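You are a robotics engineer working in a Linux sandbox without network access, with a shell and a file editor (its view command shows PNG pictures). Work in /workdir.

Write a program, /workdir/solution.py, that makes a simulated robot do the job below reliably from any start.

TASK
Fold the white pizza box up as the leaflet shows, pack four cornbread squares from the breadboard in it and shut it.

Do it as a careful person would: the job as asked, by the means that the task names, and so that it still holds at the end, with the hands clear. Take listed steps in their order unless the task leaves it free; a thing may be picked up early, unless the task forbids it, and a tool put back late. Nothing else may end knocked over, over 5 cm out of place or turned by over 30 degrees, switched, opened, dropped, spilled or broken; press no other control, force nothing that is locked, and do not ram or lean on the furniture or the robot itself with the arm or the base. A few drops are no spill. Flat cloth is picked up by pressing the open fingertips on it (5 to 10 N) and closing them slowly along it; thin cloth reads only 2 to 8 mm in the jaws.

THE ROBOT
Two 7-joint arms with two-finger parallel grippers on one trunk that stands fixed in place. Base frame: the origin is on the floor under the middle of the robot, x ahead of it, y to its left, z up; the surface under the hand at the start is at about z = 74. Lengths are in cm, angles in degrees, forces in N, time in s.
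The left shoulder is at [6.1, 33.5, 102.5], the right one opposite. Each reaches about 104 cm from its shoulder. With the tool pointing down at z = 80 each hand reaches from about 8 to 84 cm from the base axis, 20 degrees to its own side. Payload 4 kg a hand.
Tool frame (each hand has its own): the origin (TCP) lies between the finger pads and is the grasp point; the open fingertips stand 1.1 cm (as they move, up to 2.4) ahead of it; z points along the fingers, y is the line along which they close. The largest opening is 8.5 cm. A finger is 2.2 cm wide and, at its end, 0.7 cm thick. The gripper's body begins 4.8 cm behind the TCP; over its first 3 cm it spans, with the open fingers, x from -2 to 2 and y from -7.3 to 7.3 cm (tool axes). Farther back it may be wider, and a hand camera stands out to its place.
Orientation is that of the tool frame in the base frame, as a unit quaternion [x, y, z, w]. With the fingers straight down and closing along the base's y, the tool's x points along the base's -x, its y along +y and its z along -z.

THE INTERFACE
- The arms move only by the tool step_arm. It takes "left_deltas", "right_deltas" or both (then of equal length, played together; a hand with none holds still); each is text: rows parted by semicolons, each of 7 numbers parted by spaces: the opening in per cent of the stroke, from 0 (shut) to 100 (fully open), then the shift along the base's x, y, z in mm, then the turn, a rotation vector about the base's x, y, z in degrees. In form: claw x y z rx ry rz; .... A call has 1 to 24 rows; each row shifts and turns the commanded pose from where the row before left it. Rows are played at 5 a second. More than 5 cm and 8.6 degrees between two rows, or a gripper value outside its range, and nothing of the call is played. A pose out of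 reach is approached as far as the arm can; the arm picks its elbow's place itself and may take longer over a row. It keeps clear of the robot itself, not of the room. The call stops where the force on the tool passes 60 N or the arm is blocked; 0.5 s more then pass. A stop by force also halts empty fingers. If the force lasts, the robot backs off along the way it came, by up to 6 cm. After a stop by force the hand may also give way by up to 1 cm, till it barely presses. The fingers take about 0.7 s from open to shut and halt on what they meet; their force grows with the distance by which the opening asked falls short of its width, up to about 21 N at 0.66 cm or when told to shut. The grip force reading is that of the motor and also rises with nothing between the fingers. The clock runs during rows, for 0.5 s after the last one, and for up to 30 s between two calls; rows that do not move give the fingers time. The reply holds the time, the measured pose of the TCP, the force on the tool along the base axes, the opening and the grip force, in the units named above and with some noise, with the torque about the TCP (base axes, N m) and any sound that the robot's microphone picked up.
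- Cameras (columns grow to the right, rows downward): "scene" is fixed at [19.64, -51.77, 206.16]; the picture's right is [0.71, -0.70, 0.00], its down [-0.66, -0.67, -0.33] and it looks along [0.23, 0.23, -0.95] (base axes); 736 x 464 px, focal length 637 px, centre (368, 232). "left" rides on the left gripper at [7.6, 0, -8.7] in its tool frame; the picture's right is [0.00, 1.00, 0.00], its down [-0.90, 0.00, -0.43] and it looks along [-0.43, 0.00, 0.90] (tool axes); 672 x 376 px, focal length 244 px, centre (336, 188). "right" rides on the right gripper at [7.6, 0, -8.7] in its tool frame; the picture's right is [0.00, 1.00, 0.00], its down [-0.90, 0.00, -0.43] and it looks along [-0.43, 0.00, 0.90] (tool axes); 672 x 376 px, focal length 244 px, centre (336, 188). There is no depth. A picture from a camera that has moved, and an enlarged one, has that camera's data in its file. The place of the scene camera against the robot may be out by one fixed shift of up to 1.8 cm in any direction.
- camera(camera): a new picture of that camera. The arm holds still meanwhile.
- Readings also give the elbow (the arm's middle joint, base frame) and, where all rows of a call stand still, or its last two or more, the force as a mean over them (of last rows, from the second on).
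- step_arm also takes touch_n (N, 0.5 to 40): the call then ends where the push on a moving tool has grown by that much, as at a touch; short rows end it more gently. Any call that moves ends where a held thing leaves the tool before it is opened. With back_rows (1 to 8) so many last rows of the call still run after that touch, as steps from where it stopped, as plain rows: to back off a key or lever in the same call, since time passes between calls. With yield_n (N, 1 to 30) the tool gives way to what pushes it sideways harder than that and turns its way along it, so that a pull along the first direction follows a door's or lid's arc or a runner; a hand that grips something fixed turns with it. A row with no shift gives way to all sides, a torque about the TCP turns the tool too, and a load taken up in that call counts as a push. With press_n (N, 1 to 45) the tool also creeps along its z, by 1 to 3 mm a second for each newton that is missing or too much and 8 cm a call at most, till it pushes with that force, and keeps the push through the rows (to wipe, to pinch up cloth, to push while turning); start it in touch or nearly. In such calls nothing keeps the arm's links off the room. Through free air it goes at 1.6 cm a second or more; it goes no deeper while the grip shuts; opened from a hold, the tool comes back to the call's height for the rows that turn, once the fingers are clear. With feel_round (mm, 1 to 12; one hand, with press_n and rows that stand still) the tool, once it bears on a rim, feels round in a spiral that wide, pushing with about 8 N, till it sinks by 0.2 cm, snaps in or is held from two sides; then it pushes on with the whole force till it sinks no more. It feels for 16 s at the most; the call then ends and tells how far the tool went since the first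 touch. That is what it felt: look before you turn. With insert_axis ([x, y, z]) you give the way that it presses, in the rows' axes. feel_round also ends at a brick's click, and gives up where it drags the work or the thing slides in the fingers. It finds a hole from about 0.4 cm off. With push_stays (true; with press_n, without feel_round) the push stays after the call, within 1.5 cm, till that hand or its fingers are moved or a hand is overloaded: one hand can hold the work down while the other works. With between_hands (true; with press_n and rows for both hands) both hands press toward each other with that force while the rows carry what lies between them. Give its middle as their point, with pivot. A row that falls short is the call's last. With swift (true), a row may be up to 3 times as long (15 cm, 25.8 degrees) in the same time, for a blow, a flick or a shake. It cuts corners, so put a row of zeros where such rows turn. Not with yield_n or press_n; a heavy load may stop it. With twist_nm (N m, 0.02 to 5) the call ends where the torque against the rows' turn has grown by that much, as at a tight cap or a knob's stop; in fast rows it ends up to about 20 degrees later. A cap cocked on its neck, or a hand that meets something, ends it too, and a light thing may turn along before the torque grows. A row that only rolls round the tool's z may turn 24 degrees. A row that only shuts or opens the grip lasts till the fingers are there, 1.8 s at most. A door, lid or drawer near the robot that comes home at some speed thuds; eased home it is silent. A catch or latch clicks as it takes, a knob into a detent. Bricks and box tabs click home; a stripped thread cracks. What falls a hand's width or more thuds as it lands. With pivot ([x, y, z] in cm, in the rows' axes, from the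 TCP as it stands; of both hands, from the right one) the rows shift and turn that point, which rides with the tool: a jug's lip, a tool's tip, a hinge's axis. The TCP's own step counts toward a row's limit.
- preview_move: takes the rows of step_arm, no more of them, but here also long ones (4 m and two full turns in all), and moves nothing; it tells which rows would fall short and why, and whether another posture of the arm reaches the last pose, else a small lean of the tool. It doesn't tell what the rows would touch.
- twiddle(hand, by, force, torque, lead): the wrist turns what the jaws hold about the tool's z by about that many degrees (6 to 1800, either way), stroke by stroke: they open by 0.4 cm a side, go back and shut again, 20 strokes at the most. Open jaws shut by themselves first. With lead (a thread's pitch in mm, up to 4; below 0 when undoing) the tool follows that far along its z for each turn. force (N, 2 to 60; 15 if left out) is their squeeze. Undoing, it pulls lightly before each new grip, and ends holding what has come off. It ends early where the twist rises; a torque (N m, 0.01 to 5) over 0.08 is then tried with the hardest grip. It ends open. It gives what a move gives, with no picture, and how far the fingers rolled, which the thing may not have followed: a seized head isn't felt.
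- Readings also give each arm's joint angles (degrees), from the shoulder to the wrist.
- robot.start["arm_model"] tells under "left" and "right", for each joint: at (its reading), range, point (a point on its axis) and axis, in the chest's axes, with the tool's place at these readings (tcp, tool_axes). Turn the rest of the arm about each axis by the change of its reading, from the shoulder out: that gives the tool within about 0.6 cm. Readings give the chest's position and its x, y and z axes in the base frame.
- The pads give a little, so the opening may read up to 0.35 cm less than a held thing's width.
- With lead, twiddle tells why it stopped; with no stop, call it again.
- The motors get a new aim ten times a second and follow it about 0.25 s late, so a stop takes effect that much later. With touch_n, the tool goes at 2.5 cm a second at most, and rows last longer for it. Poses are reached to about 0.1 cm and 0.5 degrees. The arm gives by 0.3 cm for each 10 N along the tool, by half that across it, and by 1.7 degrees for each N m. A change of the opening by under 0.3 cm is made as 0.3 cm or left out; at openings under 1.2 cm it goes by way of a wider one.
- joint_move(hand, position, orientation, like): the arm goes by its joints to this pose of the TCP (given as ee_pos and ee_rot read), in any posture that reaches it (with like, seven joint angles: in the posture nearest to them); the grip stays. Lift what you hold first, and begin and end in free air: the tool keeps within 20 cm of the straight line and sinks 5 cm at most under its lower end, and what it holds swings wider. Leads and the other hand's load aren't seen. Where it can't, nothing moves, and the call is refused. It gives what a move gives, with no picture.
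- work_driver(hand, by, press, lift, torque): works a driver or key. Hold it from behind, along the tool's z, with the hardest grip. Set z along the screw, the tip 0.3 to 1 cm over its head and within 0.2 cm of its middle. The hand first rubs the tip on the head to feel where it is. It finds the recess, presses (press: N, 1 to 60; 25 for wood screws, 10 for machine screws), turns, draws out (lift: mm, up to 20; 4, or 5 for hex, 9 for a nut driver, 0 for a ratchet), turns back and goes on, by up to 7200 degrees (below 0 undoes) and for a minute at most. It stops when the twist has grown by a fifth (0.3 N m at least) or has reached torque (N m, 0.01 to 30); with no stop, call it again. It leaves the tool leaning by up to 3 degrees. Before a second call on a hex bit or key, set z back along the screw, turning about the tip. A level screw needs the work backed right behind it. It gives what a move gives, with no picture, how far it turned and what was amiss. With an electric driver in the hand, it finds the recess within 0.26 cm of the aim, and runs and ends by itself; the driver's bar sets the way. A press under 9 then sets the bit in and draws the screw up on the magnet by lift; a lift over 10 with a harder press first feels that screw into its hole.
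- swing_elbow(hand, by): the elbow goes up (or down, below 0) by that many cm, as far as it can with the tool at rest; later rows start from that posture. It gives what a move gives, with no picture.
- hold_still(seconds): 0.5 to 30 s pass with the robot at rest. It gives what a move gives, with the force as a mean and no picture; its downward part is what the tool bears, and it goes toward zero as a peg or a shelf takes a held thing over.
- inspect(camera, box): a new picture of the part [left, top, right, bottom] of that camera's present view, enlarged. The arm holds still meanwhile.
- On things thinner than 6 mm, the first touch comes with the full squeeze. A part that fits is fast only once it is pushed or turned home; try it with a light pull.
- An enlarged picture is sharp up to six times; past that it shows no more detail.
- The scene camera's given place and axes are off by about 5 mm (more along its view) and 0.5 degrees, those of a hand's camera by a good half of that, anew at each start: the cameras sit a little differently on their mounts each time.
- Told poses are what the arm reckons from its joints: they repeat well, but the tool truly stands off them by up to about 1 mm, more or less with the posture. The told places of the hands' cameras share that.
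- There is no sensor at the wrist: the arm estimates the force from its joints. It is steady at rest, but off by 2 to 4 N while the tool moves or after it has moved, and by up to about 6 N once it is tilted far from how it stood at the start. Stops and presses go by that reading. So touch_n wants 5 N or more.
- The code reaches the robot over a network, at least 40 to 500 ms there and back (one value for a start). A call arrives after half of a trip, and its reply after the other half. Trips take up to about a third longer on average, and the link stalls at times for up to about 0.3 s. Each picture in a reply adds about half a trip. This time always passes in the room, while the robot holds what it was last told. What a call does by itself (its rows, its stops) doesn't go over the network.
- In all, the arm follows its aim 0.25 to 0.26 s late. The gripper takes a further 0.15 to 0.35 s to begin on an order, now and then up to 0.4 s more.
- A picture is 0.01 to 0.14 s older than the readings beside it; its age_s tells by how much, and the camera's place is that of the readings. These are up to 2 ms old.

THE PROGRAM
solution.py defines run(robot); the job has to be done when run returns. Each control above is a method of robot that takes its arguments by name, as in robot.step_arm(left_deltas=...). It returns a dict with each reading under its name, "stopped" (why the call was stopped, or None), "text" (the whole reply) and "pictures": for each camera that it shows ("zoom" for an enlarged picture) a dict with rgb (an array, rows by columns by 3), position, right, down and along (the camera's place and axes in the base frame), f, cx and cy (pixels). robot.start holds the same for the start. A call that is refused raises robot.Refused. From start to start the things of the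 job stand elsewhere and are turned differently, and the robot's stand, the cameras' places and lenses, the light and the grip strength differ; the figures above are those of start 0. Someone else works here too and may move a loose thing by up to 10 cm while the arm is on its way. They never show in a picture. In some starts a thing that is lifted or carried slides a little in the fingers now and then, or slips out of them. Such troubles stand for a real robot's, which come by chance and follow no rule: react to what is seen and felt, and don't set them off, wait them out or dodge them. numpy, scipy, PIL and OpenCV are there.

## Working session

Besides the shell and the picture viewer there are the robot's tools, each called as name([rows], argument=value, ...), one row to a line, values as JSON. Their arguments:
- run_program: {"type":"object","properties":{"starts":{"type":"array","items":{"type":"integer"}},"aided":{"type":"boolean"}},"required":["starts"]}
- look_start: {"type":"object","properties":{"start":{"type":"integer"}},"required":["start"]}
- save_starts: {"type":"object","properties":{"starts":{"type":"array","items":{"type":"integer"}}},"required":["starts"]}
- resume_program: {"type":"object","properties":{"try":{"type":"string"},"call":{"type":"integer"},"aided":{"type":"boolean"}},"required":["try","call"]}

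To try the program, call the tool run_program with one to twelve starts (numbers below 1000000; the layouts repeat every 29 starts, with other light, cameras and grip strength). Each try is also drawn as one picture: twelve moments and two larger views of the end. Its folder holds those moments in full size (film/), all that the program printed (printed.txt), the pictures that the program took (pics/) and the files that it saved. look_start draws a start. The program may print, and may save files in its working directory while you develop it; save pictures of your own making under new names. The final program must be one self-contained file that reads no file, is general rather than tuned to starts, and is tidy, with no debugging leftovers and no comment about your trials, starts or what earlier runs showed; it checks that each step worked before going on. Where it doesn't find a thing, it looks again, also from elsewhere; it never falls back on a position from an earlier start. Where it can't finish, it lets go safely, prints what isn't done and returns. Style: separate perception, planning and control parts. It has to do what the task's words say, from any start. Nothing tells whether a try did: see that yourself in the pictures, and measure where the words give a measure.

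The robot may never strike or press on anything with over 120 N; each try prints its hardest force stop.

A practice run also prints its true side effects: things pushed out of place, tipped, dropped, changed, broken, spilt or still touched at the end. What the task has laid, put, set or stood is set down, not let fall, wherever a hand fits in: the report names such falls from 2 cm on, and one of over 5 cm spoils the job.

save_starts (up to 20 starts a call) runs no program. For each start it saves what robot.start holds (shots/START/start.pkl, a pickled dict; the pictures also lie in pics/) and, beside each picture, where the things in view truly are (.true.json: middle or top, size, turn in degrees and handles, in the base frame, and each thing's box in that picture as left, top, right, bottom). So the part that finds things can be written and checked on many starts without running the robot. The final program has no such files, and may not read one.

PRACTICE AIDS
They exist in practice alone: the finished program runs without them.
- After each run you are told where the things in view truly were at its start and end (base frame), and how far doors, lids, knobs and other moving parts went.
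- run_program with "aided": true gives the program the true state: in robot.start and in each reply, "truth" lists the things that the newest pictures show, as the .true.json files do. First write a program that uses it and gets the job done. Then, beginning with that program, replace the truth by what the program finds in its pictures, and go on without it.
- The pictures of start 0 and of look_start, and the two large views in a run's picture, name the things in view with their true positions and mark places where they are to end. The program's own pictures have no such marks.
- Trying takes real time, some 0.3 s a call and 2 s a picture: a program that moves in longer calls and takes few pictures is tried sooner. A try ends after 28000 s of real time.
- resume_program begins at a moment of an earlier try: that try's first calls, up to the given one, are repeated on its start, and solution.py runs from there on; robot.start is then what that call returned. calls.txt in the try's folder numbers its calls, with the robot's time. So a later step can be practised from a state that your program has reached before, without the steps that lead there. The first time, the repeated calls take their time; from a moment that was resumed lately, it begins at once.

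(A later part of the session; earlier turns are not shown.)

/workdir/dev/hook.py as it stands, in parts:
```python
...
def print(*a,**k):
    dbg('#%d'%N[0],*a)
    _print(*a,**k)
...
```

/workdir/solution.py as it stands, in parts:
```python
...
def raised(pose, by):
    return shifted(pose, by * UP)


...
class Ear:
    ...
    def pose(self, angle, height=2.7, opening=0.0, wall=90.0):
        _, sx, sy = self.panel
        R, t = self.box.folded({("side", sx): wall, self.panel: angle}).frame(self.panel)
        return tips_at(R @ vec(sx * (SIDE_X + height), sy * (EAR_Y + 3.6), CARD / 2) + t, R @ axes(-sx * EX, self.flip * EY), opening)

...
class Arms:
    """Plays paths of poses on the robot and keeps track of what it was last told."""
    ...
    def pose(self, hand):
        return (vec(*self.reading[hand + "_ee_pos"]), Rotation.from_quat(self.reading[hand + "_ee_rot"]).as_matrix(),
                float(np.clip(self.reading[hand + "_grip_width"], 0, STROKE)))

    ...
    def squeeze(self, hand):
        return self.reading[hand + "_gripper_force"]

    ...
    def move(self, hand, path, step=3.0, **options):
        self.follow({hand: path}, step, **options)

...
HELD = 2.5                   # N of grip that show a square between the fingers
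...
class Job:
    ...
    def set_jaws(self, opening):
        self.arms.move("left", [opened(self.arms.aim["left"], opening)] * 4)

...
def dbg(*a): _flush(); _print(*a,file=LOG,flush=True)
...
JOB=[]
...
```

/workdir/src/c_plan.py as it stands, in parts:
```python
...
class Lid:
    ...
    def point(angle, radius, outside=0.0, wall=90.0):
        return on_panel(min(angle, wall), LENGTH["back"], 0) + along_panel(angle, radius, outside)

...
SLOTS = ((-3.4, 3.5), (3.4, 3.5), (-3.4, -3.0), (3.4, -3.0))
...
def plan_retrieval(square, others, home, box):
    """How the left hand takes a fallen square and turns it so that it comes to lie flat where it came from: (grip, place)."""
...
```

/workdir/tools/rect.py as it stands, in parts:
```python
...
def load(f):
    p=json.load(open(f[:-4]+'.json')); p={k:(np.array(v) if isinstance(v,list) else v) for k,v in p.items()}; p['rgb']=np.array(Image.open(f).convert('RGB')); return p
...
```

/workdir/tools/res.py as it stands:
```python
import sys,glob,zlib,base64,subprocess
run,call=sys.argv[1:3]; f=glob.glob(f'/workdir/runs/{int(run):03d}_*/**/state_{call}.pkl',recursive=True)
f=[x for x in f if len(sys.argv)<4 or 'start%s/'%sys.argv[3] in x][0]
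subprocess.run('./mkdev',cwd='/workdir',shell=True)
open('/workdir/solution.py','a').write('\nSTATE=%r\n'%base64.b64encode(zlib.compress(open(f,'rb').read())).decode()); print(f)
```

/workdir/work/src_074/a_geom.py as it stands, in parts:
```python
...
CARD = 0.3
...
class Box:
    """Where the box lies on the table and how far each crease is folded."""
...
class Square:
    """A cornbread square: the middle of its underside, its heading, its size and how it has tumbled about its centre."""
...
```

```bash
cd /workdir; cat > work/t48.py <<'E'
import time,pickle,numpy as np
for f in ('a_geom','b_see','c_plan'): exec(open('src/%s.py'%f).read())
d=pickle.load(open('runs/062_start82/state_506.pkl','rb')); rng=np.random.default_rng(0)
def lean(p): return np.degrees(np.arccos(-p[1][2,2]))*(1 if p[1][2,0]>0 else -1)
for (x,y,yaw),home in (((48,-20,180),(60.4,-1.8)),((42,-26,195),(70,18)),((54,-14,165),(52,12)),((45,-30,205),(74,5))):
  box=Box(x,y,yaw,d['box'][3])
  for n in range(4):
    sq=[Square(*box.point(*s,CARD),box.yaw) for s in SLOTS[:n+1]]; out=[]
    for k in range(4):
        off=rng.uniform(-0.7,0.7,2)*(k>0); f=Square(*box.point(*(np.array(SLOTS[n])+off),CARD),box.yaw+rng.uniform(-8,8)*(k>0))
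        t0=time.time(); p=plan_retrieval(f,sq[:-1],Square(*home,75,0),box)
        out.append('%.0f/%.0f/%.1f'%(lean(p[0]),lean(p[1]),p[0][2]) if p else 'NONE')
    print((x,y,yaw),n,out,'%.1fs'%(time.time()-t0))
E
python3 work/t48.py
```

```text
(48, -20, 180) 0 ['10/10/6.1', '20/20/5.5', '10/10/6.1', '20/20/6.1'] 2.2s
(48, -20, 180) 1 ['10/10/6.7', '10/10/6.1', '10/10/6.7', '10/10/6.1'] 1.5s
(48, -20, 180) 2 ['-0/-0/6.1', '-0/-0/6.1', '-0/-0/6.1', '-0/-0/6.1'] 0.8s
(48, -20, 180) 3 ['-0/-0/5.5', '-0/-0/5.5', '-0/-0/5.5', '-0/-0/5.5'] 1.1s
(42, -26, 195) 0 ['10/10/6.1', '20/20/5.5', '10/10/6.1', '10/10/6.1'] 0.5s
(42, -26, 195) 1 ['10/10/6.1', '10/10/6.1', '30/30/6.1', 'NONE'] 0.1s
(42, -26, 195) 2 ['-0/-0/6.1', '-0/-0/6.1', '-0/-0/6.1', '-0/-0/6.1'] 0.5s
(42, -26, 195) 3 ['-0/-0/5.5', '-0/-0/5.5', '-0/-0/5.5', '-0/-0/5.5'] 0.5s
(54, -14, 165) 0 ['20/20/6.1', '10/10/6.7', '20/20/6.1', '10/10/6.1'] 1.0s
(54, -14, 165) 1 ['-0/-0/5.5', '-0/-0/6.1', '-0/-0/5.5', '-0/-0/6.1'] 0.6s
(54, -14, 165) 2 ['10/10/6.1', '10/10/6.1', '-0/-0/6.1', '10/10/6.1'] 1.5s
(54, -14, 165) 3 ['-0/-0/5.5', '-0/-0/5.5', '-0/-0/5.5', '-0/-0/5.5'] 1.0s
(45, -30, 205) 0 ['20/20/6.1', '40/40/5.5', '20/20/5.5', '20/20/6.1'] 0.3s
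(45, -30, 205) 1 ['20/20/6.1', 'NONE', '20/20/5.5', '20/20/5.5'] 0.4s
(45, -30, 205) 2 ['10/10/6.1', '10/10/6.1', '10/10/6.1', '10/10/6.1'] 0.4s
(45, -30, 205) 3 ['10/10/6.1', '10/10/6.1', '10/10/5.5', '10/10/6.1'] 0.4s
```

```bash
cd /workdir; cat > dev/slipC.py <<'E'
_tt=Job.transfer; SLOT=[None]
def _t2(s,slot): SLOT[0]=slot; return _tt(s,slot)
Job.transfer=_t2
_lo=Arms.lower
def _l2(a,hand,pose,force=12):
    if ARMED[0] and COUNT[0]==LOWER and JOB[0].astray and a.squeeze('left')>HELD:
        ARMED[0]=False; s=JOB[0]; w=a.aim['left'][2]; a.move('left',[raised(a.aim['left'],-0.3)]); s.set_jaws(5.2); s.set_jaws(w); a.lost_at=a.pose('left')[0]; dbg('DROPPED in lowering')
    return _lo(a,hand,pose,force)
Arms.lower=_l2
LOWER=4
PLAN={1:('in slot',lambda b,q:b.point(*SLOT[0]),0),6:('in slot',lambda b,q:b.point(*SLOT[0]),5)}
E
python3 tools/res.py 62 506 82 && cat dev/slip.py dev/slipC.py >> solution.py; python3 -c "import ast;ast.parse(open('solution.py').read())"
```

```text
/workdir/runs/062_start82/state_506.pkl
```

resume_program(try="062_start82", call=506, aided=true)

```text
start 82: the program ran to its end; ended at 2248 s after 408 calls; force stops 0; side effects: cornbread square was let fall 5 cm into its place; picture: runs/080_start82/film.png
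truly, at the start (base frame, cm): white pizza box middle [70.0, -28.9, 74.1], turned 146.0 degrees; cornbread square middle [70.5, 5.0, 76.5], turned 80.0 degrees; white pizza box inside top [69.9, -29.1, 74.3], turned 146.0 degrees; cornbread square middle [60.4, -1.8, 76.5], turned 82.0 degrees; cornbread square middle [61.3, 6.1, 76.5], turned 86.0 degrees; cornbread square middle [69.6, -2.9, 76.5], turned 85.0 degrees; white pizza box right back ear middle [54.3, -32.4, 74.1], turned to 0.0 degrees (shut 90.0, open 0.0); white pizza box right side middle [60.8, -22.7, 74.1], turned to 0.0 degrees (shut 90.0, open 0.0); breadboard middle [65.5, 1.6, 74.5], turned 83.0 degrees; napkin middle [65.7, 22.2, 75.8], its own corners [[69.8, 24.4, 74.1], [75.3, 18.4, 74.1], [67.2, 13.4, 74.1], [54.6, 31.0, 74.1]], 29% lying open; white pizza box right lid wing middle [48.7, -42.4, 74.1], turned to 0.0 degrees (shut 90.0, open 0.0); white pizza box back wall middle [63.5, -38.6, 74.1], turned to -0.0 degrees (shut 90.0, open 0.0); white pizza box right front ear middle [67.3, -13.0, 74.1], turned to -0.0 degrees (shut 90.0, open 0.0); white pizza box lid middle [57.3, -47.8, 74.1], turned to 0.0 degrees (shut 90.0, open 0.0); white pizza box front wall middle [76.5, -19.3, 74.1], turned to -0.0 degrees (shut 90.0, open 0.0); white pizza box wall top middle [78.0, -17.0, 74.1], turned to -0.0 degrees (shut 90.0, open 0.0)
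truly, at the end (base frame, cm): white pizza box middle [48.1, -20.7, 74.1], turned 179.0 degrees; cornbread square middle [44.8, -17.9, 75.8], turned 0.0 degrees; white pizza box inside top [48.1, -20.8, 74.3], turned 179.0 degrees; cornbread square middle [51.6, -24.6, 75.8], turned 0.0 degrees; cornbread square middle [44.8, -24.3, 75.8], turned 0.0 degrees; cornbread square middle [51.6, -18.0, 75.8], turned 179.0 degrees; white pizza box right back ear middle [42.1, -29.4, 76.6], turned to 89.4 degrees (shut 90.0, open 0.0); white pizza box back wall middle [48.0, -29.9, 76.6], turned to 87.5 degrees (shut 90.0, open 0.0); white pizza box left back ear middle [53.9, -29.6, 76.6], turned to 89.4 degrees (shut 90.0, open 0.0); white pizza box lid middle [48.1, -21.4, 78.9], turned to 93.2 degrees (shut 90.0, open 0.0); napkin middle [65.7, 22.2, 75.8], its own corners [[69.8, 24.4, 74.1], [75.3, 18.4, 74.1], [67.2, 13.4, 74.1], [54.6, 31.0, 74.1]], 29% lying open; white pizza box right lid wing middle [40.0, -21.0, 77.0], turned to 93.6 degrees (shut 90.0, open 0.0); white pizza box right side middle [39.4, -20.6, 76.6], turned to 89.3 degrees (shut 90.0, open 0.0); white pizza box wall top middle [48.2, -11.8, 79.1], turned to 87.5 degrees (shut 90.0, open 0.0); white pizza box left side middle [56.8, -20.8, 76.6], turned to 89.3 degrees (shut 90.0, open 0.0); white pizza box front wall middle [48.2, -11.5, 76.6], turned to 89.4 degrees (shut 90.0, open 0.0)
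truly, parts that move: white pizza box right back ear turns from 90 (shut) to 0 (open) degrees: 0 at the start, 0 to 90 on the way, 89.4 at the end; white pizza box right side turns from 90 (shut) to 0 (open) degrees: 0 at the start, 0 to 89.3 on the way, 89.3 at the end; white pizza box right lid wing turns from 90 (shut) to 0 (open) degrees: 0 at the start, 0 to 94.2 on the way, 93.6 at the end; white pizza box back wall turns from 90 (shut) to 0 (open) degrees: -0 at the start, -0 to 90.5 on the way, 87.5 at the end; white pizza box right front ear turns from 90 (shut) to 0 (open) degrees: -0 at the start, -0 to -0 on the way, -0 at the end; white pizza box lid turns from 90 (shut) to 0 (open) degrees: 0 at the start, -0.4 to 93.2 on the way, 93.2 at the end; white pizza box front wall turns from 90 (shut) to 0 (open) degrees: -0 at the start, -0 to 90.5 on the way, 89.4 at the end; white pizza box wall top turns from 90 (shut) to 0 (open) degrees: -0 at the start, -0 to 87.6 on the way, 87.5 at the end
Trying again, because forced drop: in slot.
Trying again, because a move was cut short (stopped in row 13 (left hand): the force on the tool changed by as much as was asked; the commanded pose now lies on the row's line, as far along as the tool got).
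Trying again, because the square slipped out on its way down.
Trying again, because forced drop: in slot.
END t=2247 calls=408 real=1081
```

```bash
cd /workdir; tools/sq 080_start82 0 9999 "DROPPED|FALLEN|RETRIEVAL|Trying|stopped|END" 200
```

```text
DROPPED in slot
#24 Trying again, because forced drop: in slot.
FALLEN ([51.5, -24.2, 75.7], 7, 0) true [([51.5, -24.2, 75.8], 0.0, 0), ([60.4, -1.8, 76.5], 82.0, 0), ([61.3, 6.1, 76.5], 86.0, 0), ([70.5, 5.0, 76.5], 80.0, 0)]
RETRIEVAL [(21, -87, [51.7, -23.6, 77.4], np.float64(5.5)), (20, 0, [68.8, -3.0, 78.6], np.float64(4.6))]
#55 t=1432 _l2/lower L e(-0.3,-0.8,-2.4) F(0,0,0) w5.52/0 | SQ[(51.5,-24.3,75.8,0,0)] stopped in row 13 (left hand): the force on the tool changed by as much as was asked; 
#57 Trying again, because a move was cut short (stopped in row 13 (left hand): the force on the tool changed by as much as was asked; 
FALLEN ([51.6, -24.4, 75.6], 2, 0) true [([51.5, -24.3, 75.8], 0.0, 0), ([60.4, -1.8, 76.5], 82.0, 0), ([61.3, 6.1, 76.5], 86.0, 0), ([70.5, 5.0, 76.5], 80.0, 0)]
RETRIEVAL [(-10, 90, [51.6, -24.0, 77.4], np.float64(6.1)), (-10, 120, [69.2, -2.7, 78.7], np.float64(4.6))]
FALLEN ([69.4, -2.9, 76.5], 1, 29) true [([69.4, -2.9, 76.5], 30.0, 0), ([60.4, -1.8, 76.5], 82.0, 0), ([61.3, 6.1, 76.5], 86.0, 0), ([70.5, 5.0, 76.5], 80.0, 0)]
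DROPPED in lowering
#173 t=1708 _l2/lower L e(0.1,0,-3.7) F(0,0,3) w4.17/0 | stopped in row 19 (left hand): the force on the tool changed by as much as was asked; 
#181 Trying again, because the square slipped out on its way down.
FALLEN ([51.5, -17.9, 75.8], 2, 6) true [([69.4, -2.9, 76.5], 30.0, 0), ([51.6, -24.7, 75.8], 0.0, 0), ([44.8, -24.4, 75.8], 0.0, 0), ([51.5, -17.9, 75.8], 5.0, 0)]
RETRIEVAL [(0, 96, [51.5, -17.9, 77.7], np.float64(6.1)), (0, 0, [61.2, 6.0, 78.7], np.float64(4.6))]
FALLEN ([61.4, 6.1, 76.6], 3, 90) true [([69.4, -2.9, 76.5], 30.0, 0), ([51.6, -24.7, 75.8], 0.0, 0), ([44.8, -24.4, 75.8], 0.0, 0), ([61.3, 6.1, 76.5], -90.0, 0)]
DROPPED in slot
#278 Trying again, because forced drop: in slot.
FALLEN ([44.8, -17.7, 75.7], 2, 10) true [([44.7, -17.6, 75.8], 8.0, 0), ([51.6, -24.7, 75.8], 0.0, 0), ([44.8, -24.4, 75.8], 0.0, 0), ([51.6, -18.0, 75.8], 180.0, 0)]
RETRIEVAL [(10, -81, [44.7, -17.4, 77.5], np.float64(5.5)), (10, 0, [69.0, -2.9, 78.7], np.float64(4.6))]
FALLEN ([69.2, -2.9, 76.5], 1, 91) true [([69.3, -2.9, 76.5], 90.0, 0), ([51.6, -24.7, 75.8], 0.0, 0), ([44.8, -24.4, 75.8], 0.0, 0), ([51.6, -18.0, 75.8], 180.0, 0)]
#393 t=2210 shut/tuck_flap L e(0,0,0) F(2,-2,-1) w0.00/22 R e(0,0,0) F(1,1,3) w7.53/1 | stopped in row 6 (right hand): the held thing left the tool; 
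#408 END t=2247 calls=408
```

```bash
cd /workdir; cp -r src work/src_081; cat mkfinal; ./mkfinal; python3 -m pyflakes solution.py 2>&1 | head; timeout 560 python3 -u work/mock.py 0 5 2>&1 | tail -12
```

```text
#!/bin/sh
cd /workdir; ./mk src/a_geom.py src/b_see.py src/c_plan.py src/d_ctrl.py src/e_job.py
python3.13: No module named pyflakes
0 t=992 s(48,-29,180) s(50,-29,180) w(38,-15,195) l(47,-19,180) | room -2.7 take/hold_square/set_jaws
5 t=925 s(48,-26,175) w(42,-17,190) l(48,-16,180) | room -3.1 take/hold_square/set_jaws
```

run_program(starts=[104,105,106,107,108,109,110,111,112,113,114,115])

```text
start 104: the program ran to its end; ended at 1087 s after 497 calls; force stops 0; side effects: none; picture: runs/081_start104/film.png
truly, at the start (base frame, cm): white pizza box middle [60.9, -28.3, 74.2], turned 164.0 degrees; cornbread square middle [65.0, -3.8, 76.5], turned 85.0 degrees; white pizza box inside top [60.9, -28.5, 74.3], turned 164.0 degrees; cornbread square middle [56.9, 5.3, 76.5], turned 86.0 degrees; cornbread square middle [66.0, 4.1, 76.5], turned 80.0 degrees; cornbread square middle [55.9, -2.6, 76.5], turned 82.0 degrees; white pizza box right side middle [50.2, -25.2, 74.2], turned to -0.0 degrees (shut 90.0, open 0.0); breadboard middle [61.0, 0.7, 74.5], turned 83.0 degrees; white pizza box right back ear middle [47.0, -36.3, 74.2], turned to -0.0 degrees (shut 90.0, open 0.0); napkin middle [60.7, 22.2, 75.8], its own corners [[64.8, 24.4, 74.1], [70.3, 18.4, 74.1], [62.2, 13.4, 74.1], [49.6, 31.0, 74.1]], 29% lying open; white pizza box back wall middle [57.7, -39.5, 74.2], turned to -0.1 degrees (shut 90.0, open 0.0); white pizza box right front ear middle [53.5, -13.9, 74.2], turned to -0.0 degrees (shut 90.0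, open 0.0); white pizza box right lid wing middle [44.8, -47.6, 74.1], turned to 0.0 degrees (shut 90.0, open 0.0); white pizza box front wall middle [64.2, -17.2, 74.2], turned to -0.0 degrees (shut 90.0, open 0.0); white pizza box inner wall middle [65.7, -11.8, 74.2], turned to 0.0 degrees (shut 90.0, open 0.0); white pizza box lid middle [54.6, -50.1, 74.1], turned to 0.1 degrees (shut 90.0, open 0.0)
truly, at the end (base frame, cm): white pizza box middle [47.4, -20.3, 74.1], turned 179.0 degrees; cornbread square middle [50.7, -23.9, 75.8], turned -1.0 degrees; white pizza box inside top [47.4, -20.5, 74.3], turned 179.0 degrees; cornbread square middle [43.9, -23.8, 75.8], turned -1.0 degrees; cornbread square middle [50.8, -17.4, 75.8], turned -1.0 degrees; cornbread square middle [44.0, -17.4, 75.8], turned -1.0 degrees; white pizza box right back ear middle [41.3, -29.1, 76.6], turned to 89.4 degrees (shut 90.0, open 0.0); white pizza box back wall middle [47.3, -29.6, 76.6], turned to 87.5 degrees (shut 90.0, open 0.0); napkin middle [60.7, 22.2, 75.8], its own corners [[64.8, 24.4, 74.1], [70.3, 18.4, 74.1], [62.2, 13.4, 74.1], [49.6, 31.0, 74.1]], 29% lying open; white pizza box left back ear middle [53.2, -29.3, 76.6], turned to 89.4 degrees (shut 90.0, open 0.0); white pizza box lid middle [47.4, -21.0, 79.0], turned to 93.1 degrees (shut 90.0, open 0.0); white pizza box right lid wing middle [39.3, -20.6, 77.0], turned to 92.4 degrees (shut 90.0, open 0.0); white pizza box right side middle [38.7, -20.2, 76.6], turned to 89.3 degrees (shut 90.0, open 0.0); breadboard middle [61.0, 0.7, 74.5], turned 83.0 degrees; white pizza box wall top middle [47.6, -11.5, 79.1], turned to 89.7 degrees (shut 90.0, open 0.0); white pizza box front wall middle [47.6,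 -11.2, 76.6], turned to 89.4 degrees (shut 90.0, open 0.0)
truly, parts that move: white pizza box right side turns from 90 (shut) to 0 (open) degrees: -0 at the start, -0 to 143.5 on the way, 89.3 at the end; white pizza box right back ear turns from 90 (shut) to 0 (open) degrees: -0 at the start, -20.3 to 141.7 on the way, 89.4 at the end; white pizza box back wall turns from 90 (shut) to 0 (open) degrees: -0.1 at the start, -0.5 to 90.5 on the way, 87.5 at the end; white pizza box right front ear turns from 90 (shut) to 0 (open) degrees: -0 at the start, -20.4 to 142.3 on the way, 89.6 at the end; white pizza box right lid wing turns from 90 (shut) to 0 (open) degrees: 0 at the start, 0 to 157.6 on the way, 92.4 at the end; white pizza box front wall turns from 90 (shut) to 0 (open) degrees: -0 at the start, -0.1 to 90.6 on the way, 89.4 at the end; white pizza box inner wall turns from 90 (shut) to 0 (open) degrees: 0 at the start, 0 to 123.7 on the way, 89.4 at the end; white pizza box lid turns from 90 (shut) to 0 (open) degrees: 0.1 at the start, -0.2 to 93.1 on the way, 93.1 at the end

start 105: the program ran to its end; ended at 1499 s after 586 calls; force stops 0; side effects: none; picture: runs/081_start105/film.png
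truly, at the start (base frame, cm): white pizza box middle [63.9, -18.5, 74.2], turned -158.0 degrees; cornbread square middle [74.7, 18.6, 76.5], turned -77.0 degrees; white pizza box inside top [64.0, -18.7, 74.3], turned -158.0 degrees; cornbread square middle [76.6, 10.8, 76.5], turned -73.0 degrees; cornbread square middle [67.6, 8.7, 76.5], turned -79.0 degrees; cornbread square middle [65.7, 16.5, 76.5], turned -74.0 degrees; white pizza box right side middle [53.6, -22.7, 74.2], turned to -0.0 degrees (shut 90.0, open 0.0); white pizza box right front ear middle [49.2, -11.8, 74.2], turned to -0.0 degrees (shut 90.0, open 0.0); white pizza box right back ear middle [58.0, -33.4, 74.2], turned to -0.0 degrees (shut 90.0, open 0.0); white pizza box front wall middle [59.6, -7.7, 74.2], turned to -0.0 degrees (shut 90.0, open 0.0); white pizza box wall top middle [58.5, -5.1, 74.2], turned to -0.0 degrees (shut 90.0, open 0.0); white pizza box inner wall middle [57.5, -2.6, 74.2], turned to 0.0 degrees (shut 90.0, open 0.0); white pizza box back wall middle [68.3, -29.3, 74.2], turned to -0.1 degrees (shut 90.0, open 0.0); white pizza box left side middle [74.3, -14.3, 74.2], turned to -0.0 degrees (shut 90.0, open 0.0); white pizza box left front ear middle [69.8, -3.5, 74.2], turned to -0.0 degrees (shut 90.0, open 0.0); white pizza box right lid wing middle [63.2, -43.7, 74.1], turned to 0.0 degrees (shut 90.0, open 0.0)
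truly, at the end (base frame, cm): white pizza box middle [46.3, -22.5, 74.1], turned -180.0 degrees; cornbread square middle [49.5, -25.9, 75.8], turned 180.0 degrees; white pizza box inside top [46.3, -22.7, 74.3], turned -180.0 degrees; cornbread square middle [42.8, -25.8, 75.8], turned 180.0 degrees; cornbread square middle [49.6, -19.5, 75.8], turned 180.0 degrees; cornbread square middle [42.7, -19.5, 75.8], turned -180.0 degrees; white pizza box right back ear middle [40.3, -31.4, 76.6], turned to 89.4 degrees (shut 90.0, open 0.0); white pizza box back wall middle [46.3, -31.8, 76.6], turned to 87.5 degrees (shut 90.0, open 0.0); white pizza box left back ear middle [52.2, -31.4, 76.6], turned to 89.4 degrees (shut 90.0, open 0.0); white pizza box lid middle [46.3, -23.3, 78.9], turned to 93.3 degrees (shut 90.0, open 0.0); white pizza box right lid wing middle [38.2, -23.0, 77.0], turned to 93.3 degrees (shut 90.0, open 0.0); white pizza box right side middle [37.6, -22.6, 76.6], turned to 89.4 degrees (shut 90.0, open 0.0); white pizza box left lid wing middle [54.4, -22.9, 77.0], turned to 92.7 degrees (shut 90.0, open 0.0); white pizza box left side middle [54.9, -22.5, 76.6], turned to 89.4 degrees (shut 90.0, open 0.0); napkin middle [65.7, 37.2, 75.8], its own corners [[69.8, 39.4, 74.1], [75.3, 33.4, 74.1], [67.2, 28.4, 74.1], [54.6, 46.0, 74.1]], 29% lying open; green t-shirt middle [67.2, -65.9, 77.0], its own corners (two of the hem, then the upper outer ends) [[68.3, -69.1, 74.9], [69.0, -66.5, 74.1], [75.8, -60.1, 74.1], [57.2, -68.6, 74.2]], the middle of its top edge [65.5, -61.5, 74.2], 21% lying open
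truly, parts that move: white pizza box right side turns from 90 (shut) to 0 (open) degrees: -0 at the start, -0 to 144.4 on the way, 89.4 at the end; white pizza box right front ear turns from 90 (shut) to 0 (open) degrees: -0 at the start, -23.1 to 142.5 on the way, 89.6 at the end; white pizza box right back ear turns from 90 (shut) to 0 (open) degrees: -0 at the start, -23 to 142.5 on the way, 89.4 at the end; white pizza box front wall turns from 90 (shut) to 0 (open) degrees: -0 at the start, -0 to 90.6 on the way, 89.4 at the end; white pizza box wall top turns from 90 (shut) to 0 (open) degrees: -0 at the start, -0 to 90.6 on the way, 89.1 at the end; white pizza box inner wall turns from 90 (shut) to 0 (open) degrees: 0 at the start, 0 to 123.4 on the way, 90.1 at the end; white pizza box back wall turns from 90 (shut) to 0 (open) degrees: -0.1 at the start, -1.1 to 90.5 on the way, 87.5 at the end; white pizza box left side turns from 90 (shut) to 0 (open) degrees: -0 at the start, -0 to 143.9 on the way, 89.4 at the end
Trying again, because the box seems to have been moved.

start 106: the program ran to its end; ended at 1143 s after 508 calls; force stops 0; side effects: none; picture: runs/081_start106/film.png
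truly, at the start (base frame, cm): white pizza box middle [57.2, -20.4, 74.2], turned 105.0 degrees; cornbread square middle [64.5, 19.6, 76.5], turned -82.0 degrees; white pizza box inside top [57.1, -20.5, 74.3], turned 105.0 degrees; cornbread square middle [65.7, 11.7, 76.5], turned -78.0 degrees; cornbread square middle [56.6, 10.3, 76.5], turned -84.0 degrees; cornbread square middle [55.4, 18.2, 76.5], turned -79.0 degrees; white pizza box back wall middle [46.0, -23.5, 74.2], turned to -0.1 degrees (shut 90.0, open 0.0); white pizza box right back ear middle [43.2, -12.7, 74.2], turned to -0.0 degrees (shut 90.0, open 0.0); white pizza box right side middle [54.3, -9.7, 74.2], turned to -0.0 degrees (shut 90.0, open 0.0); white pizza box left back ear middle [48.9, -34.2, 74.2], turned to -0.0 degrees (shut 90.0, open 0.0); white pizza box left side middle [60.1, -31.2, 74.2], turned to -0.0 degrees (shut 90.0, open 0.0); white pizza box lid middle [35.3, -26.4, 74.1], turned to 0.1 degrees (shut 90.0, open 0.0); white pizza box right lid wing middle [32.3, -16.7, 74.1], turned to 0.0 degrees (shut 90.0, open 0.0); white pizza box front wall middle [68.5, -17.4, 74.2], turned to -0.0 degrees (shut 90.0, open 0.0); white pizza box left lid wing middle [37.6, -36.2, 74.1], turned to 0.0 degrees (shut 90.0, open 0.0); white pizza box right front ear middle [65.7, -6.7, 74.2], turned to -0.0 degrees (shut 90.0, open 0.0)
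truly, at the end (base frame, cm): white pizza box middle [41.5, -6.9, 74.1], turned -155.0 degrees; cornbread square middle [45.9, -8.8, 75.8], turned -155.0 degrees; white pizza box inside top [41.5, -7.1, 74.3], turned -155.0 degrees; cornbread square middle [39.8, -11.7, 75.8], turned -155.0 degrees; cornbread square middle [43.1, -2.9, 75.8], turned -156.0 degrees; cornbread square middle [36.9, -5.7, 75.8], turned -155.0 degrees; white pizza box wall top middle [37.7, 1.1, 79.1], turned to 90.0 degrees (shut 90.0, open 0.0); white pizza box front wall middle [37.6, 1.4, 76.6], turned to 89.4 degrees (shut 90.0, open 0.0); white pizza box inner wall middle [37.9, 0.8, 76.6], turned to 89.2 degrees (shut 90.0, open 0.0); white pizza box lid flap middle [38.1, 0.4, 76.8], turned to 86.5 degrees (shut 90.0, open 0.0); green t-shirt middle [57.2, -65.9, 77.1], its own corners (two of the hem, then the upper outer ends) [[58.3, -69.1, 74.9], [59.0, -66.5, 74.1], [65.8, -60.1, 74.1], [47.2, -68.6, 74.2]], the middle of its top edge [55.5, -61.5, 74.2], 21% lying open; napkin middle [55.7, 37.2, 75.8], its own corners [[59.8, 39.4, 74.1], [65.3, 33.4, 74.1], [57.2, 28.4, 74.1], [44.6, 46.0, 74.1]], 29% lying open; breadboard middle [60.6, 14.9, 74.5], turned -81.0 degrees; white pizza box left side middle [49.3, -3.3, 76.6], turned to 89.3 degrees (shut 90.0, open 0.0); white pizza box left lid wing middle [49.0, -3.9, 77.0], turned to 93.4 degrees (shut 90.0, open 0.0); white pizza box lid middle [41.8, -7.6, 78.9], turned to 93.2 degrees (shut 90.0, open 0.0)
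truly, parts that move: white pizza box back wall turns from 90 (shut) to 0 (open) degrees: -0.1 at the start, -1.5 to 90.5 on the way, 87.5 at the end; white pizza box right back ear turns from 90 (shut) to 0 (open) degrees: -0 at the start, -25.8 to 142.5 on the way, 89.4 at the end; white pizza box right side turns from 90 (shut) to 0 (open) degrees: -0 at the start, -0 to 145.5 on the way, 89.4 at the end; white pizza box left back ear turns from 90 (shut) to 0 (open) degrees: -0 at the start, -20.3 to 141.9 on the way, 89.5 at the end; white pizza box left side turns from 90 (shut) to 0 (open) degrees: -0 at the start, -0 to 143.5 on the way, 89.3 at the end; white pizza box lid turns from 90 (shut) to 0 (open) degrees: 0.1 at the start, -0.3 to 93.2 on the way, 93.2 at the end; white pizza box right lid wing turns from 90 (shut) to 0 (open) degrees: 0 at the start, 0 to 158.7 on the way, 93.2 at the end; white pizza box front wall turns from 90 (shut) to 0 (open) degrees: -0 at the start, -0 to 90.6 on the way, 89.4 at the end
Trying again, because the square is no longer where it was.

start 107: the program ran to its end; ended at 1103 s after 507 calls; force stops 0; side effects: none; picture: runs/081_start107/film.png
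truly, at the start (base frame, cm): white pizza box middle [64.0, -26.1, 74.1], turned 180.0 degrees; cornbread square middle [69.6, 11.1, 76.5], turned 173.0 degrees; white pizza box inside top [64.0, -26.3, 74.3], turned 180.0 degrees; cornbread square middle [61.7, 12.4, 76.5], turned 168.0 degrees; cornbread square middle [68.1, 2.0, 76.5], turned 170.0 degrees; cornbread square middle [60.2, 3.3, 76.5], turned 174.0 degrees; white pizza box right side middle [52.9, -26.0, 74.1], turned to 0.0 degrees (shut 90.0, open 0.0); white pizza box right back ear middle [52.9, -37.6, 74.1], turned to 0.0 degrees (shut 90.0, open 0.0); white pizza box right front ear middle [53.0, -14.3, 74.1], turned to -0.0 degrees (shut 90.0, open 0.0); white pizza box back wall middle [64.0, -37.7, 74.1], turned to -0.0 degrees (shut 90.0, open 0.0); white pizza box right lid wing middle [53.8, -49.1, 74.1], turned to 0.0 degrees (shut 90.0, open 0.0); napkin middle [60.7, 27.2, 75.8], its own corners [[64.8, 29.4, 74.1], [70.3, 23.4, 74.1], [62.2, 18.4, 74.1], [49.6, 36.0, 74.1]], 29% lying open; white pizza box front wall middle [64.1, -14.5, 74.1], turned to -0.0 degrees (shut 90.0, open 0.0); white pizza box lid middle [63.9, -48.8, 74.1], turned to 0.0 degrees (shut 90.0, open 0.0); white pizza box wall top middle [64.1, -11.7, 74.1], turned to -0.0 degrees (shut 90.0, open 0.0); white pizza box inner wall middle [64.1, -8.9, 74.1], turned to -0.0 degrees (shut 90.0, open 0.0)
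truly, at the end (base frame, cm): white pizza box middle [48.4, -14.4, 74.1], turned -175.0 degrees; cornbread square middle [52.1, -17.2, 75.8], turned -175.0 degrees; white pizza box inside top [48.4, -14.6, 74.3], turned -175.0 degrees; cornbread square middle [45.2, -17.9, 75.8], turned -175.0 degrees; cornbread square middle [51.4, -10.8, 75.8], turned -176.0 degrees; cornbread square middle [44.7, -11.4, 75.8], turned -175.0 degrees; napkin middle [60.7, 27.2, 75.8], its own corners [[64.8, 29.4, 74.1], [70.3, 23.4, 74.1], [62.2, 18.4, 74.1], [49.6, 36.0, 74.1]], 29% lying open; white pizza box right back ear middle [43.2, -23.7, 76.6], turned to 89.4 degrees (shut 90.0, open 0.0); white pizza box wall top middle [47.7, -5.6, 79.1], turned to 89.3 degrees (shut 90.0, open 0.0); white pizza box back wall middle [49.1, -23.6, 76.6], turned to 87.5 degrees (shut 90.0, open 0.0); white pizza box front wall middle [47.7, -5.2, 76.6], turned to 89.4 degrees (shut 90.0, open 0.0); white pizza box left back ear middle [55.0, -22.8, 76.6], turned to 89.4 degrees (shut 90.0, open 0.0); breadboard middle [64.9, 7.2, 74.5], turned 171.0 degrees; white pizza box right lid wing middle [40.4, -15.4, 77.0], turned to 93.5 degrees (shut 90.0, open 0.0); white pizza box lid middle [48.5, -15.1, 78.9], turned to 93.3 degrees (shut 90.0, open 0.0); white pizza box right side middle [39.8, -15.1, 76.6], turned to 89.4 degrees (shut 90.0, open 0.0)
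truly, parts that move: white pizza box right side turns from 90 (shut) to 0 (open) degrees: 0 at the start, 0 to 144 on the way, 89.4 at the end; white pizza box right back ear turns from 90 (shut) to 0 (open) degrees: 0 at the start, -21.9 to 142.2 on the way, 89.4 at the end; white pizza box right front ear turns from 90 (shut) to 0 (open) degrees: -0 at the start, -21.9 to 141.4 on the way, 89.6 at the end; white pizza box back wall turns from 90 (shut) to 0 (open) degrees: -0 at the start, -1 to 90.5 on the way, 87.5 at the end; white pizza box right lid wing turns from 90 (shut) to 0 (open) degrees: 0 at the start, 0 to 159 on the way, 93.5 at the end; white pizza box front wall turns from 90 (shut) to 0 (open) degrees: -0 at the start, -0 to 90.6 on the way, 89.4 at the end; white pizza box lid turns from 90 (shut) to 0 (open) degrees: 0 at the start, -0.2 to 93.3 on the way, 93.3 at the end; white pizza box wall top turns from 90 (shut) to 0 (open) degrees: -0 at the start, -0 to 90.8 on the way, 89.3 at the end

start 108: the program ran to its end; ended at 1130 s after 497 calls; force stops 0; side effects: none; picture: runs/081_start108/film.png
truly, at the start (base frame, cm): white pizza box middle [60.5, -21.9, 74.2], turned 114.0 degrees; cornbread square middle [68.3, 10.5, 76.5], turned 167.0 degrees; white pizza box inside top [60.4, -22.0, 74.3], turned 114.0 degrees; cornbread square middle [66.8, 1.4, 76.5], turned 173.0 degrees; cornbread square middle [76.2, 9.2, 76.5], turned 172.0 degrees; cornbread square middle [74.7, 0.1, 76.5], turned 169.0 degrees; white pizza box back wall middle [49.9, -26.6, 74.2], turned to -0.1 degrees (shut 90.0, open 0.0); white pizza box left back ear middle [54.4, -36.8, 74.2], turned to -0.0 degrees (shut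 90.0, open 0.0); white pizza box lid middle [39.7, -31.1, 74.1], turned to 0.1 degrees (shut 90.0, open 0.0); white pizza box left side middle [65.0, -32.1, 74.2], turned to -0.0 degrees (shut 90.0, open 0.0); white pizza box left lid wing middle [43.5, -40.5, 74.1], turned to 0.0 degrees (shut 90.0, open 0.0); white pizza box right back ear middle [45.5, -16.4, 74.2], turned to -0.0 degrees (shut 90.0, open 0.0); napkin middle [60.7, 27.2, 75.8], its own corners [[64.8, 29.4, 74.1], [70.3, 23.4, 74.1], [62.2, 18.3, 74.1], [49.6, 36.0, 74.1]], 29% lying open; white pizza box right side middle [56.1, -11.8, 74.2], turned to -0.0 degrees (shut 90.0, open 0.0); white pizza box right lid wing middle [35.4, -21.9, 74.1], turned to 0.0 degrees (shut 90.0, open 0.0); white pizza box front wall middle [71.2, -17.3, 74.2], turned to -0.0 degrees (shut 90.0, open 0.0)
truly, at the end (base frame, cm): white pizza box middle [47.6, -15.3, 74.1], turned -175.0 degrees; cornbread square middle [51.5, -18.6, 75.8], turned 94.0 degrees; white pizza box inside top [47.6, -15.4, 74.3], turned -175.0 degrees; cornbread square middle [44.6, -19.2, 75.8], turned 94.0 degrees; cornbread square middle [50.9, -12.1, 75.8], turned -176.0 degrees; cornbread square middle [44.0, -12.6, 75.8], turned -176.0 degrees; napkin middle [60.7, 27.2, 75.8], its own corners [[64.8, 29.4, 74.1], [70.3, 23.4, 74.1], [62.2, 18.3, 74.1], [49.6, 36.0, 74.1]], 29% lying open; white pizza box right back ear middle [42.4, -24.5, 76.6], turned to 89.4 degrees (shut 90.0, open 0.0); white pizza box back wall middle [48.4, -24.5, 76.6], turned to 87.5 degrees (shut 90.0, open 0.0); white pizza box wall top middle [46.9, -6.4, 79.1], turned to 89.0 degrees (shut 90.0, open 0.0); white pizza box front wall middle [46.9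, -6.1, 76.6], turned to 89.4 degrees (shut 90.0, open 0.0); white pizza box lid flap middle [47.0, -7.3, 76.8], turned to 86.3 degrees (shut 90.0, open 0.0); white pizza box left back ear middle [54.2, -23.6, 76.6], turned to 89.4 degrees (shut 90.0, open 0.0); white pizza box right lid wing middle [39.6, -16.3, 77.0], turned to 94.1 degrees (shut 90.0, open 0.0); white pizza box lid middle [47.7, -16.0, 78.9], turned to 93.4 degrees (shut 90.0, open 0.0); white pizza box right side middle [39.0, -15.9, 76.6], turned to 89.4 degrees (shut 90.0, open 0.0)
truly, parts that move: white pizza box back wall turns from 90 (shut) to 0 (open) degrees: -0.1 at the start, -1.3 to 90.5 on the way, 87.5 at the end; white pizza box left back ear turns from 90 (shut) to 0 (open) degrees: -0 at the start, -17.8 to 142.3 on the way, 89.4 at the end; white pizza box lid turns from 90 (shut) to 0 (open) degrees: 0.1 at the start, -0.3 to 93.4 on the way, 93.4 at the end; white pizza box left side turns from 90 (shut) to 0 (open) degrees: -0 at the start, -0 to 142.6 on the way, 89.4 at the end; white pizza box left lid wing turns from 90 (shut) to 0 (open) degrees: 0 at the start, 0 to 159.2 on the way, 93.7 at the end; white pizza box right back ear turns from 90 (shut) to 0 (open) degrees: -0 at the start, -20.9 to 142 on the way, 89.4 at the end; white pizza box right side turns from 90 (shut) to 0 (open) degrees: -0 at the start, -0 to 143.7 on the way, 89.4 at the end; white pizza box right lid wing turns from 90 (shut) to 0 (open) degrees: 0 at the start, 0 to 160.3 on the way, 94.1 at the end

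start 109: the program ran to its end; ended at 1067 s after 478 calls; force stops 0; side effects: none; picture: runs/081_start109/film.png
truly, at the start (base frame, cm): white pizza box middle [68.2, -9.1, 74.1], turned 157.0 degrees; cornbread square middle [67.2, 15.9, 76.5], turned -92.0 degrees; white pizza box inside top [68.2, -9.2, 74.3], turned 157.0 degrees; cornbread square middle [67.0, 23.9, 76.5], turned -87.0 degrees; cornbread square middle [76.2, 24.0, 76.5], turned -90.0 degrees; cornbread square middle [76.4, 16.1, 76.5], turned -86.0 degrees; white pizza box right back ear middle [53.5, -15.3, 74.1], turned to 0.0 degrees (shut 90.0, open 0.0); white pizza box right lid wing middle [49.8, -26.3, 74.1], turned to 0.0 degrees (shut 90.0, open 0.0); napkin middle [65.7, 37.2, 75.8], its own corners [[69.8, 39.4, 74.1], [75.3, 33.4, 74.1], [67.2, 28.4, 74.1], [54.6, 46.0, 74.1]], 29% lying open; white pizza box back wall middle [63.6, -19.8, 74.1], turned to -0.0 degrees (shut 90.0, open 0.0); white pizza box lid middle [59.2, -30.0, 74.1], turned to 0.0 degrees (shut 90.0, open 0.0); white pizza box right side middle [58.0, -4.7, 74.1], turned to 0.0 degrees (shut 90.0, open 0.0); breadboard middle [71.7, 20.0, 74.5], turned -89.0 degrees; white pizza box lid flap middle [55.0, -39.7, 74.1], turned to 0.0 degrees (shut 90.0, open 0.0); white pizza box left back ear middle [73.8, -24.1, 74.1], turned to 0.0 degrees (shut 90.0, open 0.0); white pizza box left lid wing middle [68.4, -34.3, 74.1], turned to 0.0 degrees (shut 90.0, open 0.0)
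truly, at the end (base frame, cm): white pizza box middle [48.3, -19.9, 74.1], turned 180.0 degrees; cornbread square middle [51.6, -23.3, 75.8], turned 180.0 degrees; white pizza box inside top [48.3, -20.0, 74.3], turned 180.0 degrees; cornbread square middle [44.7, -23.5, 75.8], turned 180.0 degrees; cornbread square middle [51.6, -16.8, 75.8], turned 180.0 degrees; cornbread square middle [44.8, -16.8, 75.8], turned 180.0 degrees; white pizza box right back ear middle [42.3, -28.7, 76.6], turned to 89.4 degrees (shut 90.0, open 0.0); white pizza box back wall middle [48.3, -29.1, 76.6], turned to 87.5 degrees (shut 90.0, open 0.0); white pizza box left back ear middle [54.2, -28.8, 76.6], turned to 89.4 degrees (shut 90.0, open 0.0); white pizza box lid middle [48.3, -20.6, 78.9], turned to 93.3 degrees (shut 90.0, open 0.0); white pizza box right lid wing middle [40.2, -20.2, 77.0], turned to 92.6 degrees (shut 90.0, open 0.0); white pizza box right side middle [39.6, -19.8, 76.6], turned to 89.4 degrees (shut 90.0, open 0.0); napkin middle [65.7, 37.2, 75.8], its own corners [[69.8, 39.4, 74.1], [75.3, 33.4, 74.1], [67.2, 28.4, 74.1], [54.6, 46.0, 74.1]], 29% lying open; white pizza box wall top middle [48.4, -11.0, 79.1], turned to 89.7 degrees (shut 90.0, open 0.0); green t-shirt middle [67.2, -65.9, 77.0], its own corners (two of the hem, then the upper outer ends) [[68.3, -69.1, 74.9], [69.0, -66.5, 74.1], [75.8, -60.1, 74.1], [57.2, -68.6, 74.2]], the middle of its top edge [65.5, -61.5, 74.2], 21% lying open; white pizza box front wall middle [48.4, -10.7, 76.6], turned to 89.4 degrees (shut 90.0, open 0.0)
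truly, parts that move: white pizza box right back ear turns from 90 (shut) to 0 (open) degrees: 0 at the start, -22.5 to 142.7 on the way, 89.4 at the end; white pizza box right lid wing turns from 90 (shut) to 0 (open) degrees: 0 at the start, 0 to 157.8 on the way, 92.6 at the end; white pizza box back wall turns from 90 (shut) to 0 (open) degrees: -0 at the start, -1.6 to 90.5 on the way, 87.5 at the end; white pizza box lid turns from 90 (shut) to 0 (open) degrees: 0 at the start, -0.2 to 93.3 on the way, 93.3 at the end; white pizza box right side turns from 90 (shut) to 0 (open) degrees: 0 at the start, 0 to 144.2 on the way, 89.4 at the end; white pizza box lid flap turns from 90 (shut) to 0 (open) degrees: 0 at the start, 0 to 110.7 on the way, 86.4 at the end; white pizza box left back ear turns from 90 (shut) to 0 (open) degrees: 0 at the start, -17.4 to 142 on the way, 89.4 at the end; white pizza box left lid wing turns from 90 (shut) to 0 (open) degrees: 0 at the start, 0 to 158.7 on the way, 93.1 at the end

start 110: the program ran to its end; ended at 1125 s after 505 calls; force stops 0; side effects: none; picture: runs/081_start110/film.png
truly, at the start (base frame, cm): white pizza box middle [68.1, -28.3, 74.1], turned 168.0 degrees; cornbread square middle [73.9, 9.4, 76.5], turned -109.0 degrees; white pizza box inside top [68.1, -28.5, 74.3], turned 168.0 degrees; cornbread square middle [65.2, 12.3, 76.5], turned -106.0 degrees; cornbread square middle [62.7, 4.6, 76.5], turned -111.0 degrees; cornbread square middle [71.4, 1.8, 76.5], turned -105.0 degrees; napkin middle [60.7, 27.2, 75.8], its own corners [[64.8, 29.4, 74.1], [70.3, 23.4, 74.1], [62.2, 18.4, 74.1], [49.6, 36.0, 74.1]], 29% lying open; breadboard middle [68.3, 7.0, 74.5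], turned -108.0 degrees; white pizza box right side middle [57.3, -26.0, 74.1], turned to 0.0 degrees (shut 90.0, open 0.0); white pizza box right front ear middle [59.8, -14.5, 74.1], turned to -0.0 degrees (shut 90.0, open 0.0); white pizza box right back ear middle [54.8, -37.3, 74.1], turned to 0.0 degrees (shut 90.0, open 0.0); white pizza box front wall middle [70.6, -17.0, 74.1], turned to -0.0 degrees (shut 90.0, open 0.0); white pizza box inner wall middle [71.8, -11.6, 74.1], turned to -0.0 degrees (shut 90.0, open 0.0); white pizza box back wall middle [65.7, -39.7, 74.1], turned to -0.0 degrees (shut 90.0, open 0.0); white pizza box wall top middle [71.2, -14.3, 74.1], turned to -0.0 degrees (shut 90.0, open 0.0); white pizza box right lid wing middle [53.3, -48.7, 74.1], turned to 0.0 degrees (shut 90.0, open 0.0)
truly, at the end (base frame, cm): white pizza box middle [47.7, -15.6, 74.1], turned -175.0 degrees; cornbread square middle [51.3, -18.9, 75.8], turned -175.0 degrees; white pizza box inside top [47.7, -15.8, 74.3], turned -175.0 degrees; cornbread square middle [44.6, -19.3, 75.8], turned -176.0 degrees; cornbread square middle [50.9, -12.2, 75.8], turned -176.0 degrees; cornbread square middle [44.1, -12.7, 75.8], turned -176.0 degrees; napkin middle [60.7, 27.2, 75.8], its own corners [[64.8, 29.4, 74.1], [70.3, 23.4, 74.1], [62.2, 18.4, 74.1], [49.6, 36.0, 74.1]], 29% lying open; white pizza box right back ear middle [42.5, -24.9, 76.6], turned to 89.4 degrees (shut 90.0, open 0.0); white pizza box back wall middle [48.4, -24.8, 76.6], turned to 87.5 degrees (shut 90.0, open 0.0); white pizza box wall top middle [46.9, -6.8, 79.1], turned to 90.0 degrees (shut 90.0, open 0.0); white pizza box front wall middle [46.9, -6.5, 76.6], turned to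 89.4 degrees (shut 90.0, open 0.0); white pizza box inner wall middle [47.0, -7.2, 76.6], turned to 89.1 degrees (shut 90.0, open 0.0); white pizza box left back ear middle [54.3, -24.0, 76.6], turned to 89.4 degrees (shut 90.0, open 0.0); white pizza box right lid wing middle [39.6, -16.7, 77.0], turned to 93.5 degrees (shut 90.0, open 0.0); white pizza box lid middle [47.7, -16.3, 78.9], turned to 93.3 degrees (shut 90.0, open 0.0); white pizza box right side middle [39.0, -16.3, 76.6], turned to 89.4 degrees (shut 90.0, open 0.0)
truly, parts that move: white pizza box right side turns from 90 (shut) to 0 (open) degrees: 0 at the start, 0 to 143.8 on the way, 89.4 at the end; white pizza box right front ear turns from 90 (shut) to 0 (open) degrees: -0 at the start, -21.2 to 141.8 on the way, 89.6 at the end; white pizza box right back ear turns from 90 (shut) to 0 (open) degrees: 0 at the start, -21.2 to 142.3 on the way, 89.4 at the end; white pizza box front wall turns from 90 (shut) to 0 (open) degrees: -0 at the start, -0 to 90.6 on the way, 89.4 at the end; white pizza box inner wall turns from 90 (shut) to 0 (open) degrees: -0 at the start, -0 to 122.9 on the way, 89.1 at the end; white pizza box back wall turns from 90 (shut) to 0 (open) degrees: -0 at the start, -1.4 to 90.5 on the way, 87.5 at the end; white pizza box wall top turns from 90 (shut) to 0 (open) degrees: -0 at the start, -0 to 91.5 on the way, 90 at the end; white pizza box right lid wing turns from 90 (shut) to 0 (open) degrees: 0 at the start, 0 to 159.1 on the way, 93.5 at the end

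start 111: the program ran to its end; ended at 1351 s after 539 calls; force stops 0; side effects: none; picture: runs/081_start111/film.png
truly, at the start (base frame, cm): white pizza box middle [70.0, -28.9, 74.1], turned 146.0 degrees; cornbread square middle [70.5, 5.0, 76.5], turned 80.0 degrees; white pizza box inside top [69.9, -29.1, 74.3], turned 146.0 degrees; cornbread square middle [60.4, -1.8, 76.5], turned 82.0 degrees; cornbread square middle [61.3, 6.1, 76.5], turned 86.0 degrees; cornbread square middle [69.6, -2.9, 76.5], turned 85.0 degrees; napkin middle [65.7, 22.2, 75.8], its own corners [[69.8, 24.4, 74.1], [75.3, 18.4, 74.1], [67.2, 13.4, 74.1], [54.6, 31.0, 74.1]], 29% lying open; breadboard middle [65.5, 1.6, 74.5], turned 83.0 degrees; white pizza box right back ear middle [54.3, -32.4, 74.1], turned to 0.0 degrees (shut 90.0, open 0.0); white pizza box right side middle [60.8, -22.7, 74.1], turned to 0.0 degrees (shut 90.0, open 0.0); white pizza box right lid wing middle [48.7, -42.4, 74.1], turned to 0.0 degrees (shut 90.0, open 0.0); white pizza box back wall middle [63.5, -38.6, 74.1], turned to -0.0 degrees (shut 90.0, open 0.0); white pizza box right front ear middle [67.3, -13.0, 74.1], turned to -0.0 degrees (shut 90.0, open 0.0); white pizza box lid middle [57.3, -47.8, 74.1], turned to 0.0 degrees (shut 90.0, open 0.0); white pizza box front wall middle [76.5, -19.3, 74.1], turned to -0.0 degrees (shut 90.0, open 0.0); white pizza box wall top middle [78.0, -17.0, 74.1], turned to -0.0 degrees (shut 90.0, open 0.0)
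truly, at the end (base frame, cm): white pizza box middle [48.4, -20.1, 74.1], turned 180.0 degrees; cornbread square middle [52.0, -23.6, 75.8], turned 0.0 degrees; white pizza box inside top [48.4, -20.3, 74.3], turned 180.0 degrees; cornbread square middle [45.1, -23.5, 75.8], turned 0.0 degrees; cornbread square middle [51.9, -17.1, 75.8], turned 0.0 degrees; cornbread square middle [45.1, -17.0, 75.8], turned 0.0 degrees; white pizza box right back ear middle [42.5, -29.0, 76.6], turned to 89.4 degrees (shut 90.0, open 0.0); white pizza box back wall middle [48.4, -29.4, 76.6], turned to 87.5 degrees (shut 90.0, open 0.0); white pizza box left back ear middle [54.4, -29.0, 76.6], turned to 89.4 degrees (shut 90.0, open 0.0); napkin middle [65.7, 22.2, 75.8], its own corners [[69.8, 24.4, 74.1], [75.3, 18.4, 74.1], [67.2, 13.4, 74.1], [54.6, 31.0, 74.1]], 29% lying open; white pizza box lid middle [48.4, -20.8, 78.9], turned to 93.4 degrees (shut 90.0, open 0.0); white pizza box right lid wing middle [40.4, -20.5, 77.0], turned to 93.6 degrees (shut 90.0, open 0.0); white pizza box right side middle [39.8, -20.1, 76.6], turned to 89.5 degrees (shut 90.0, open 0.0); white pizza box wall top middle [48.4, -11.3, 79.1], turned to 90.1 degrees (shut 90.0, open 0.0); white pizza box front wall middle [48.4, -10.9, 76.6], turned to 89.4 degrees (shut 90.0, open 0.0); white pizza box inner wall middle [48.4, -11.6, 76.6], turned to 89.1 degrees (shut 90.0, open 0.0)
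truly, parts that move: white pizza box right back ear turns from 90 (shut) to 0 (open) degrees: 0 at the start, -27.9 to 142.4 on the way, 89.4 at the end; white pizza box right side turns from 90 (shut) to 0 (open) degrees: 0 at the start, 0 to 146.6 on the way, 89.5 at the end; white pizza box right lid wing turns from 90 (shut) to 0 (open) degrees: 0 at the start, 0 to 159 on the way, 93.6 at the end; white pizza box back wall turns from 90 (shut) to 0 (open) degrees: -0 at the start, -1.7 to 90.5 on the way, 87.5 at the end; white pizza box right front ear turns from 90 (shut) to 0 (open) degrees: -0 at the start, -27.9 to 141.6 on the way, 89.6 at the end; white pizza box lid turns from 90 (shut) to 0 (open) degrees: 0 at the start, -0.2 to 93.4 on the way, 93.4 at the end; white pizza box front wall turns from 90 (shut) to 0 (open) degrees: -0 at the start, -0 to 90.6 on the way, 89.4 at the end; white pizza box wall top turns from 90 (shut) to 0 (open) degrees: -0 at the start, -0 to 91.5 on the way, 90.1 at the end

start 112: the program ran to its end; ended at 1168 s after 536 calls; force stops 0; side effects: none; picture: runs/081_start112/film.png
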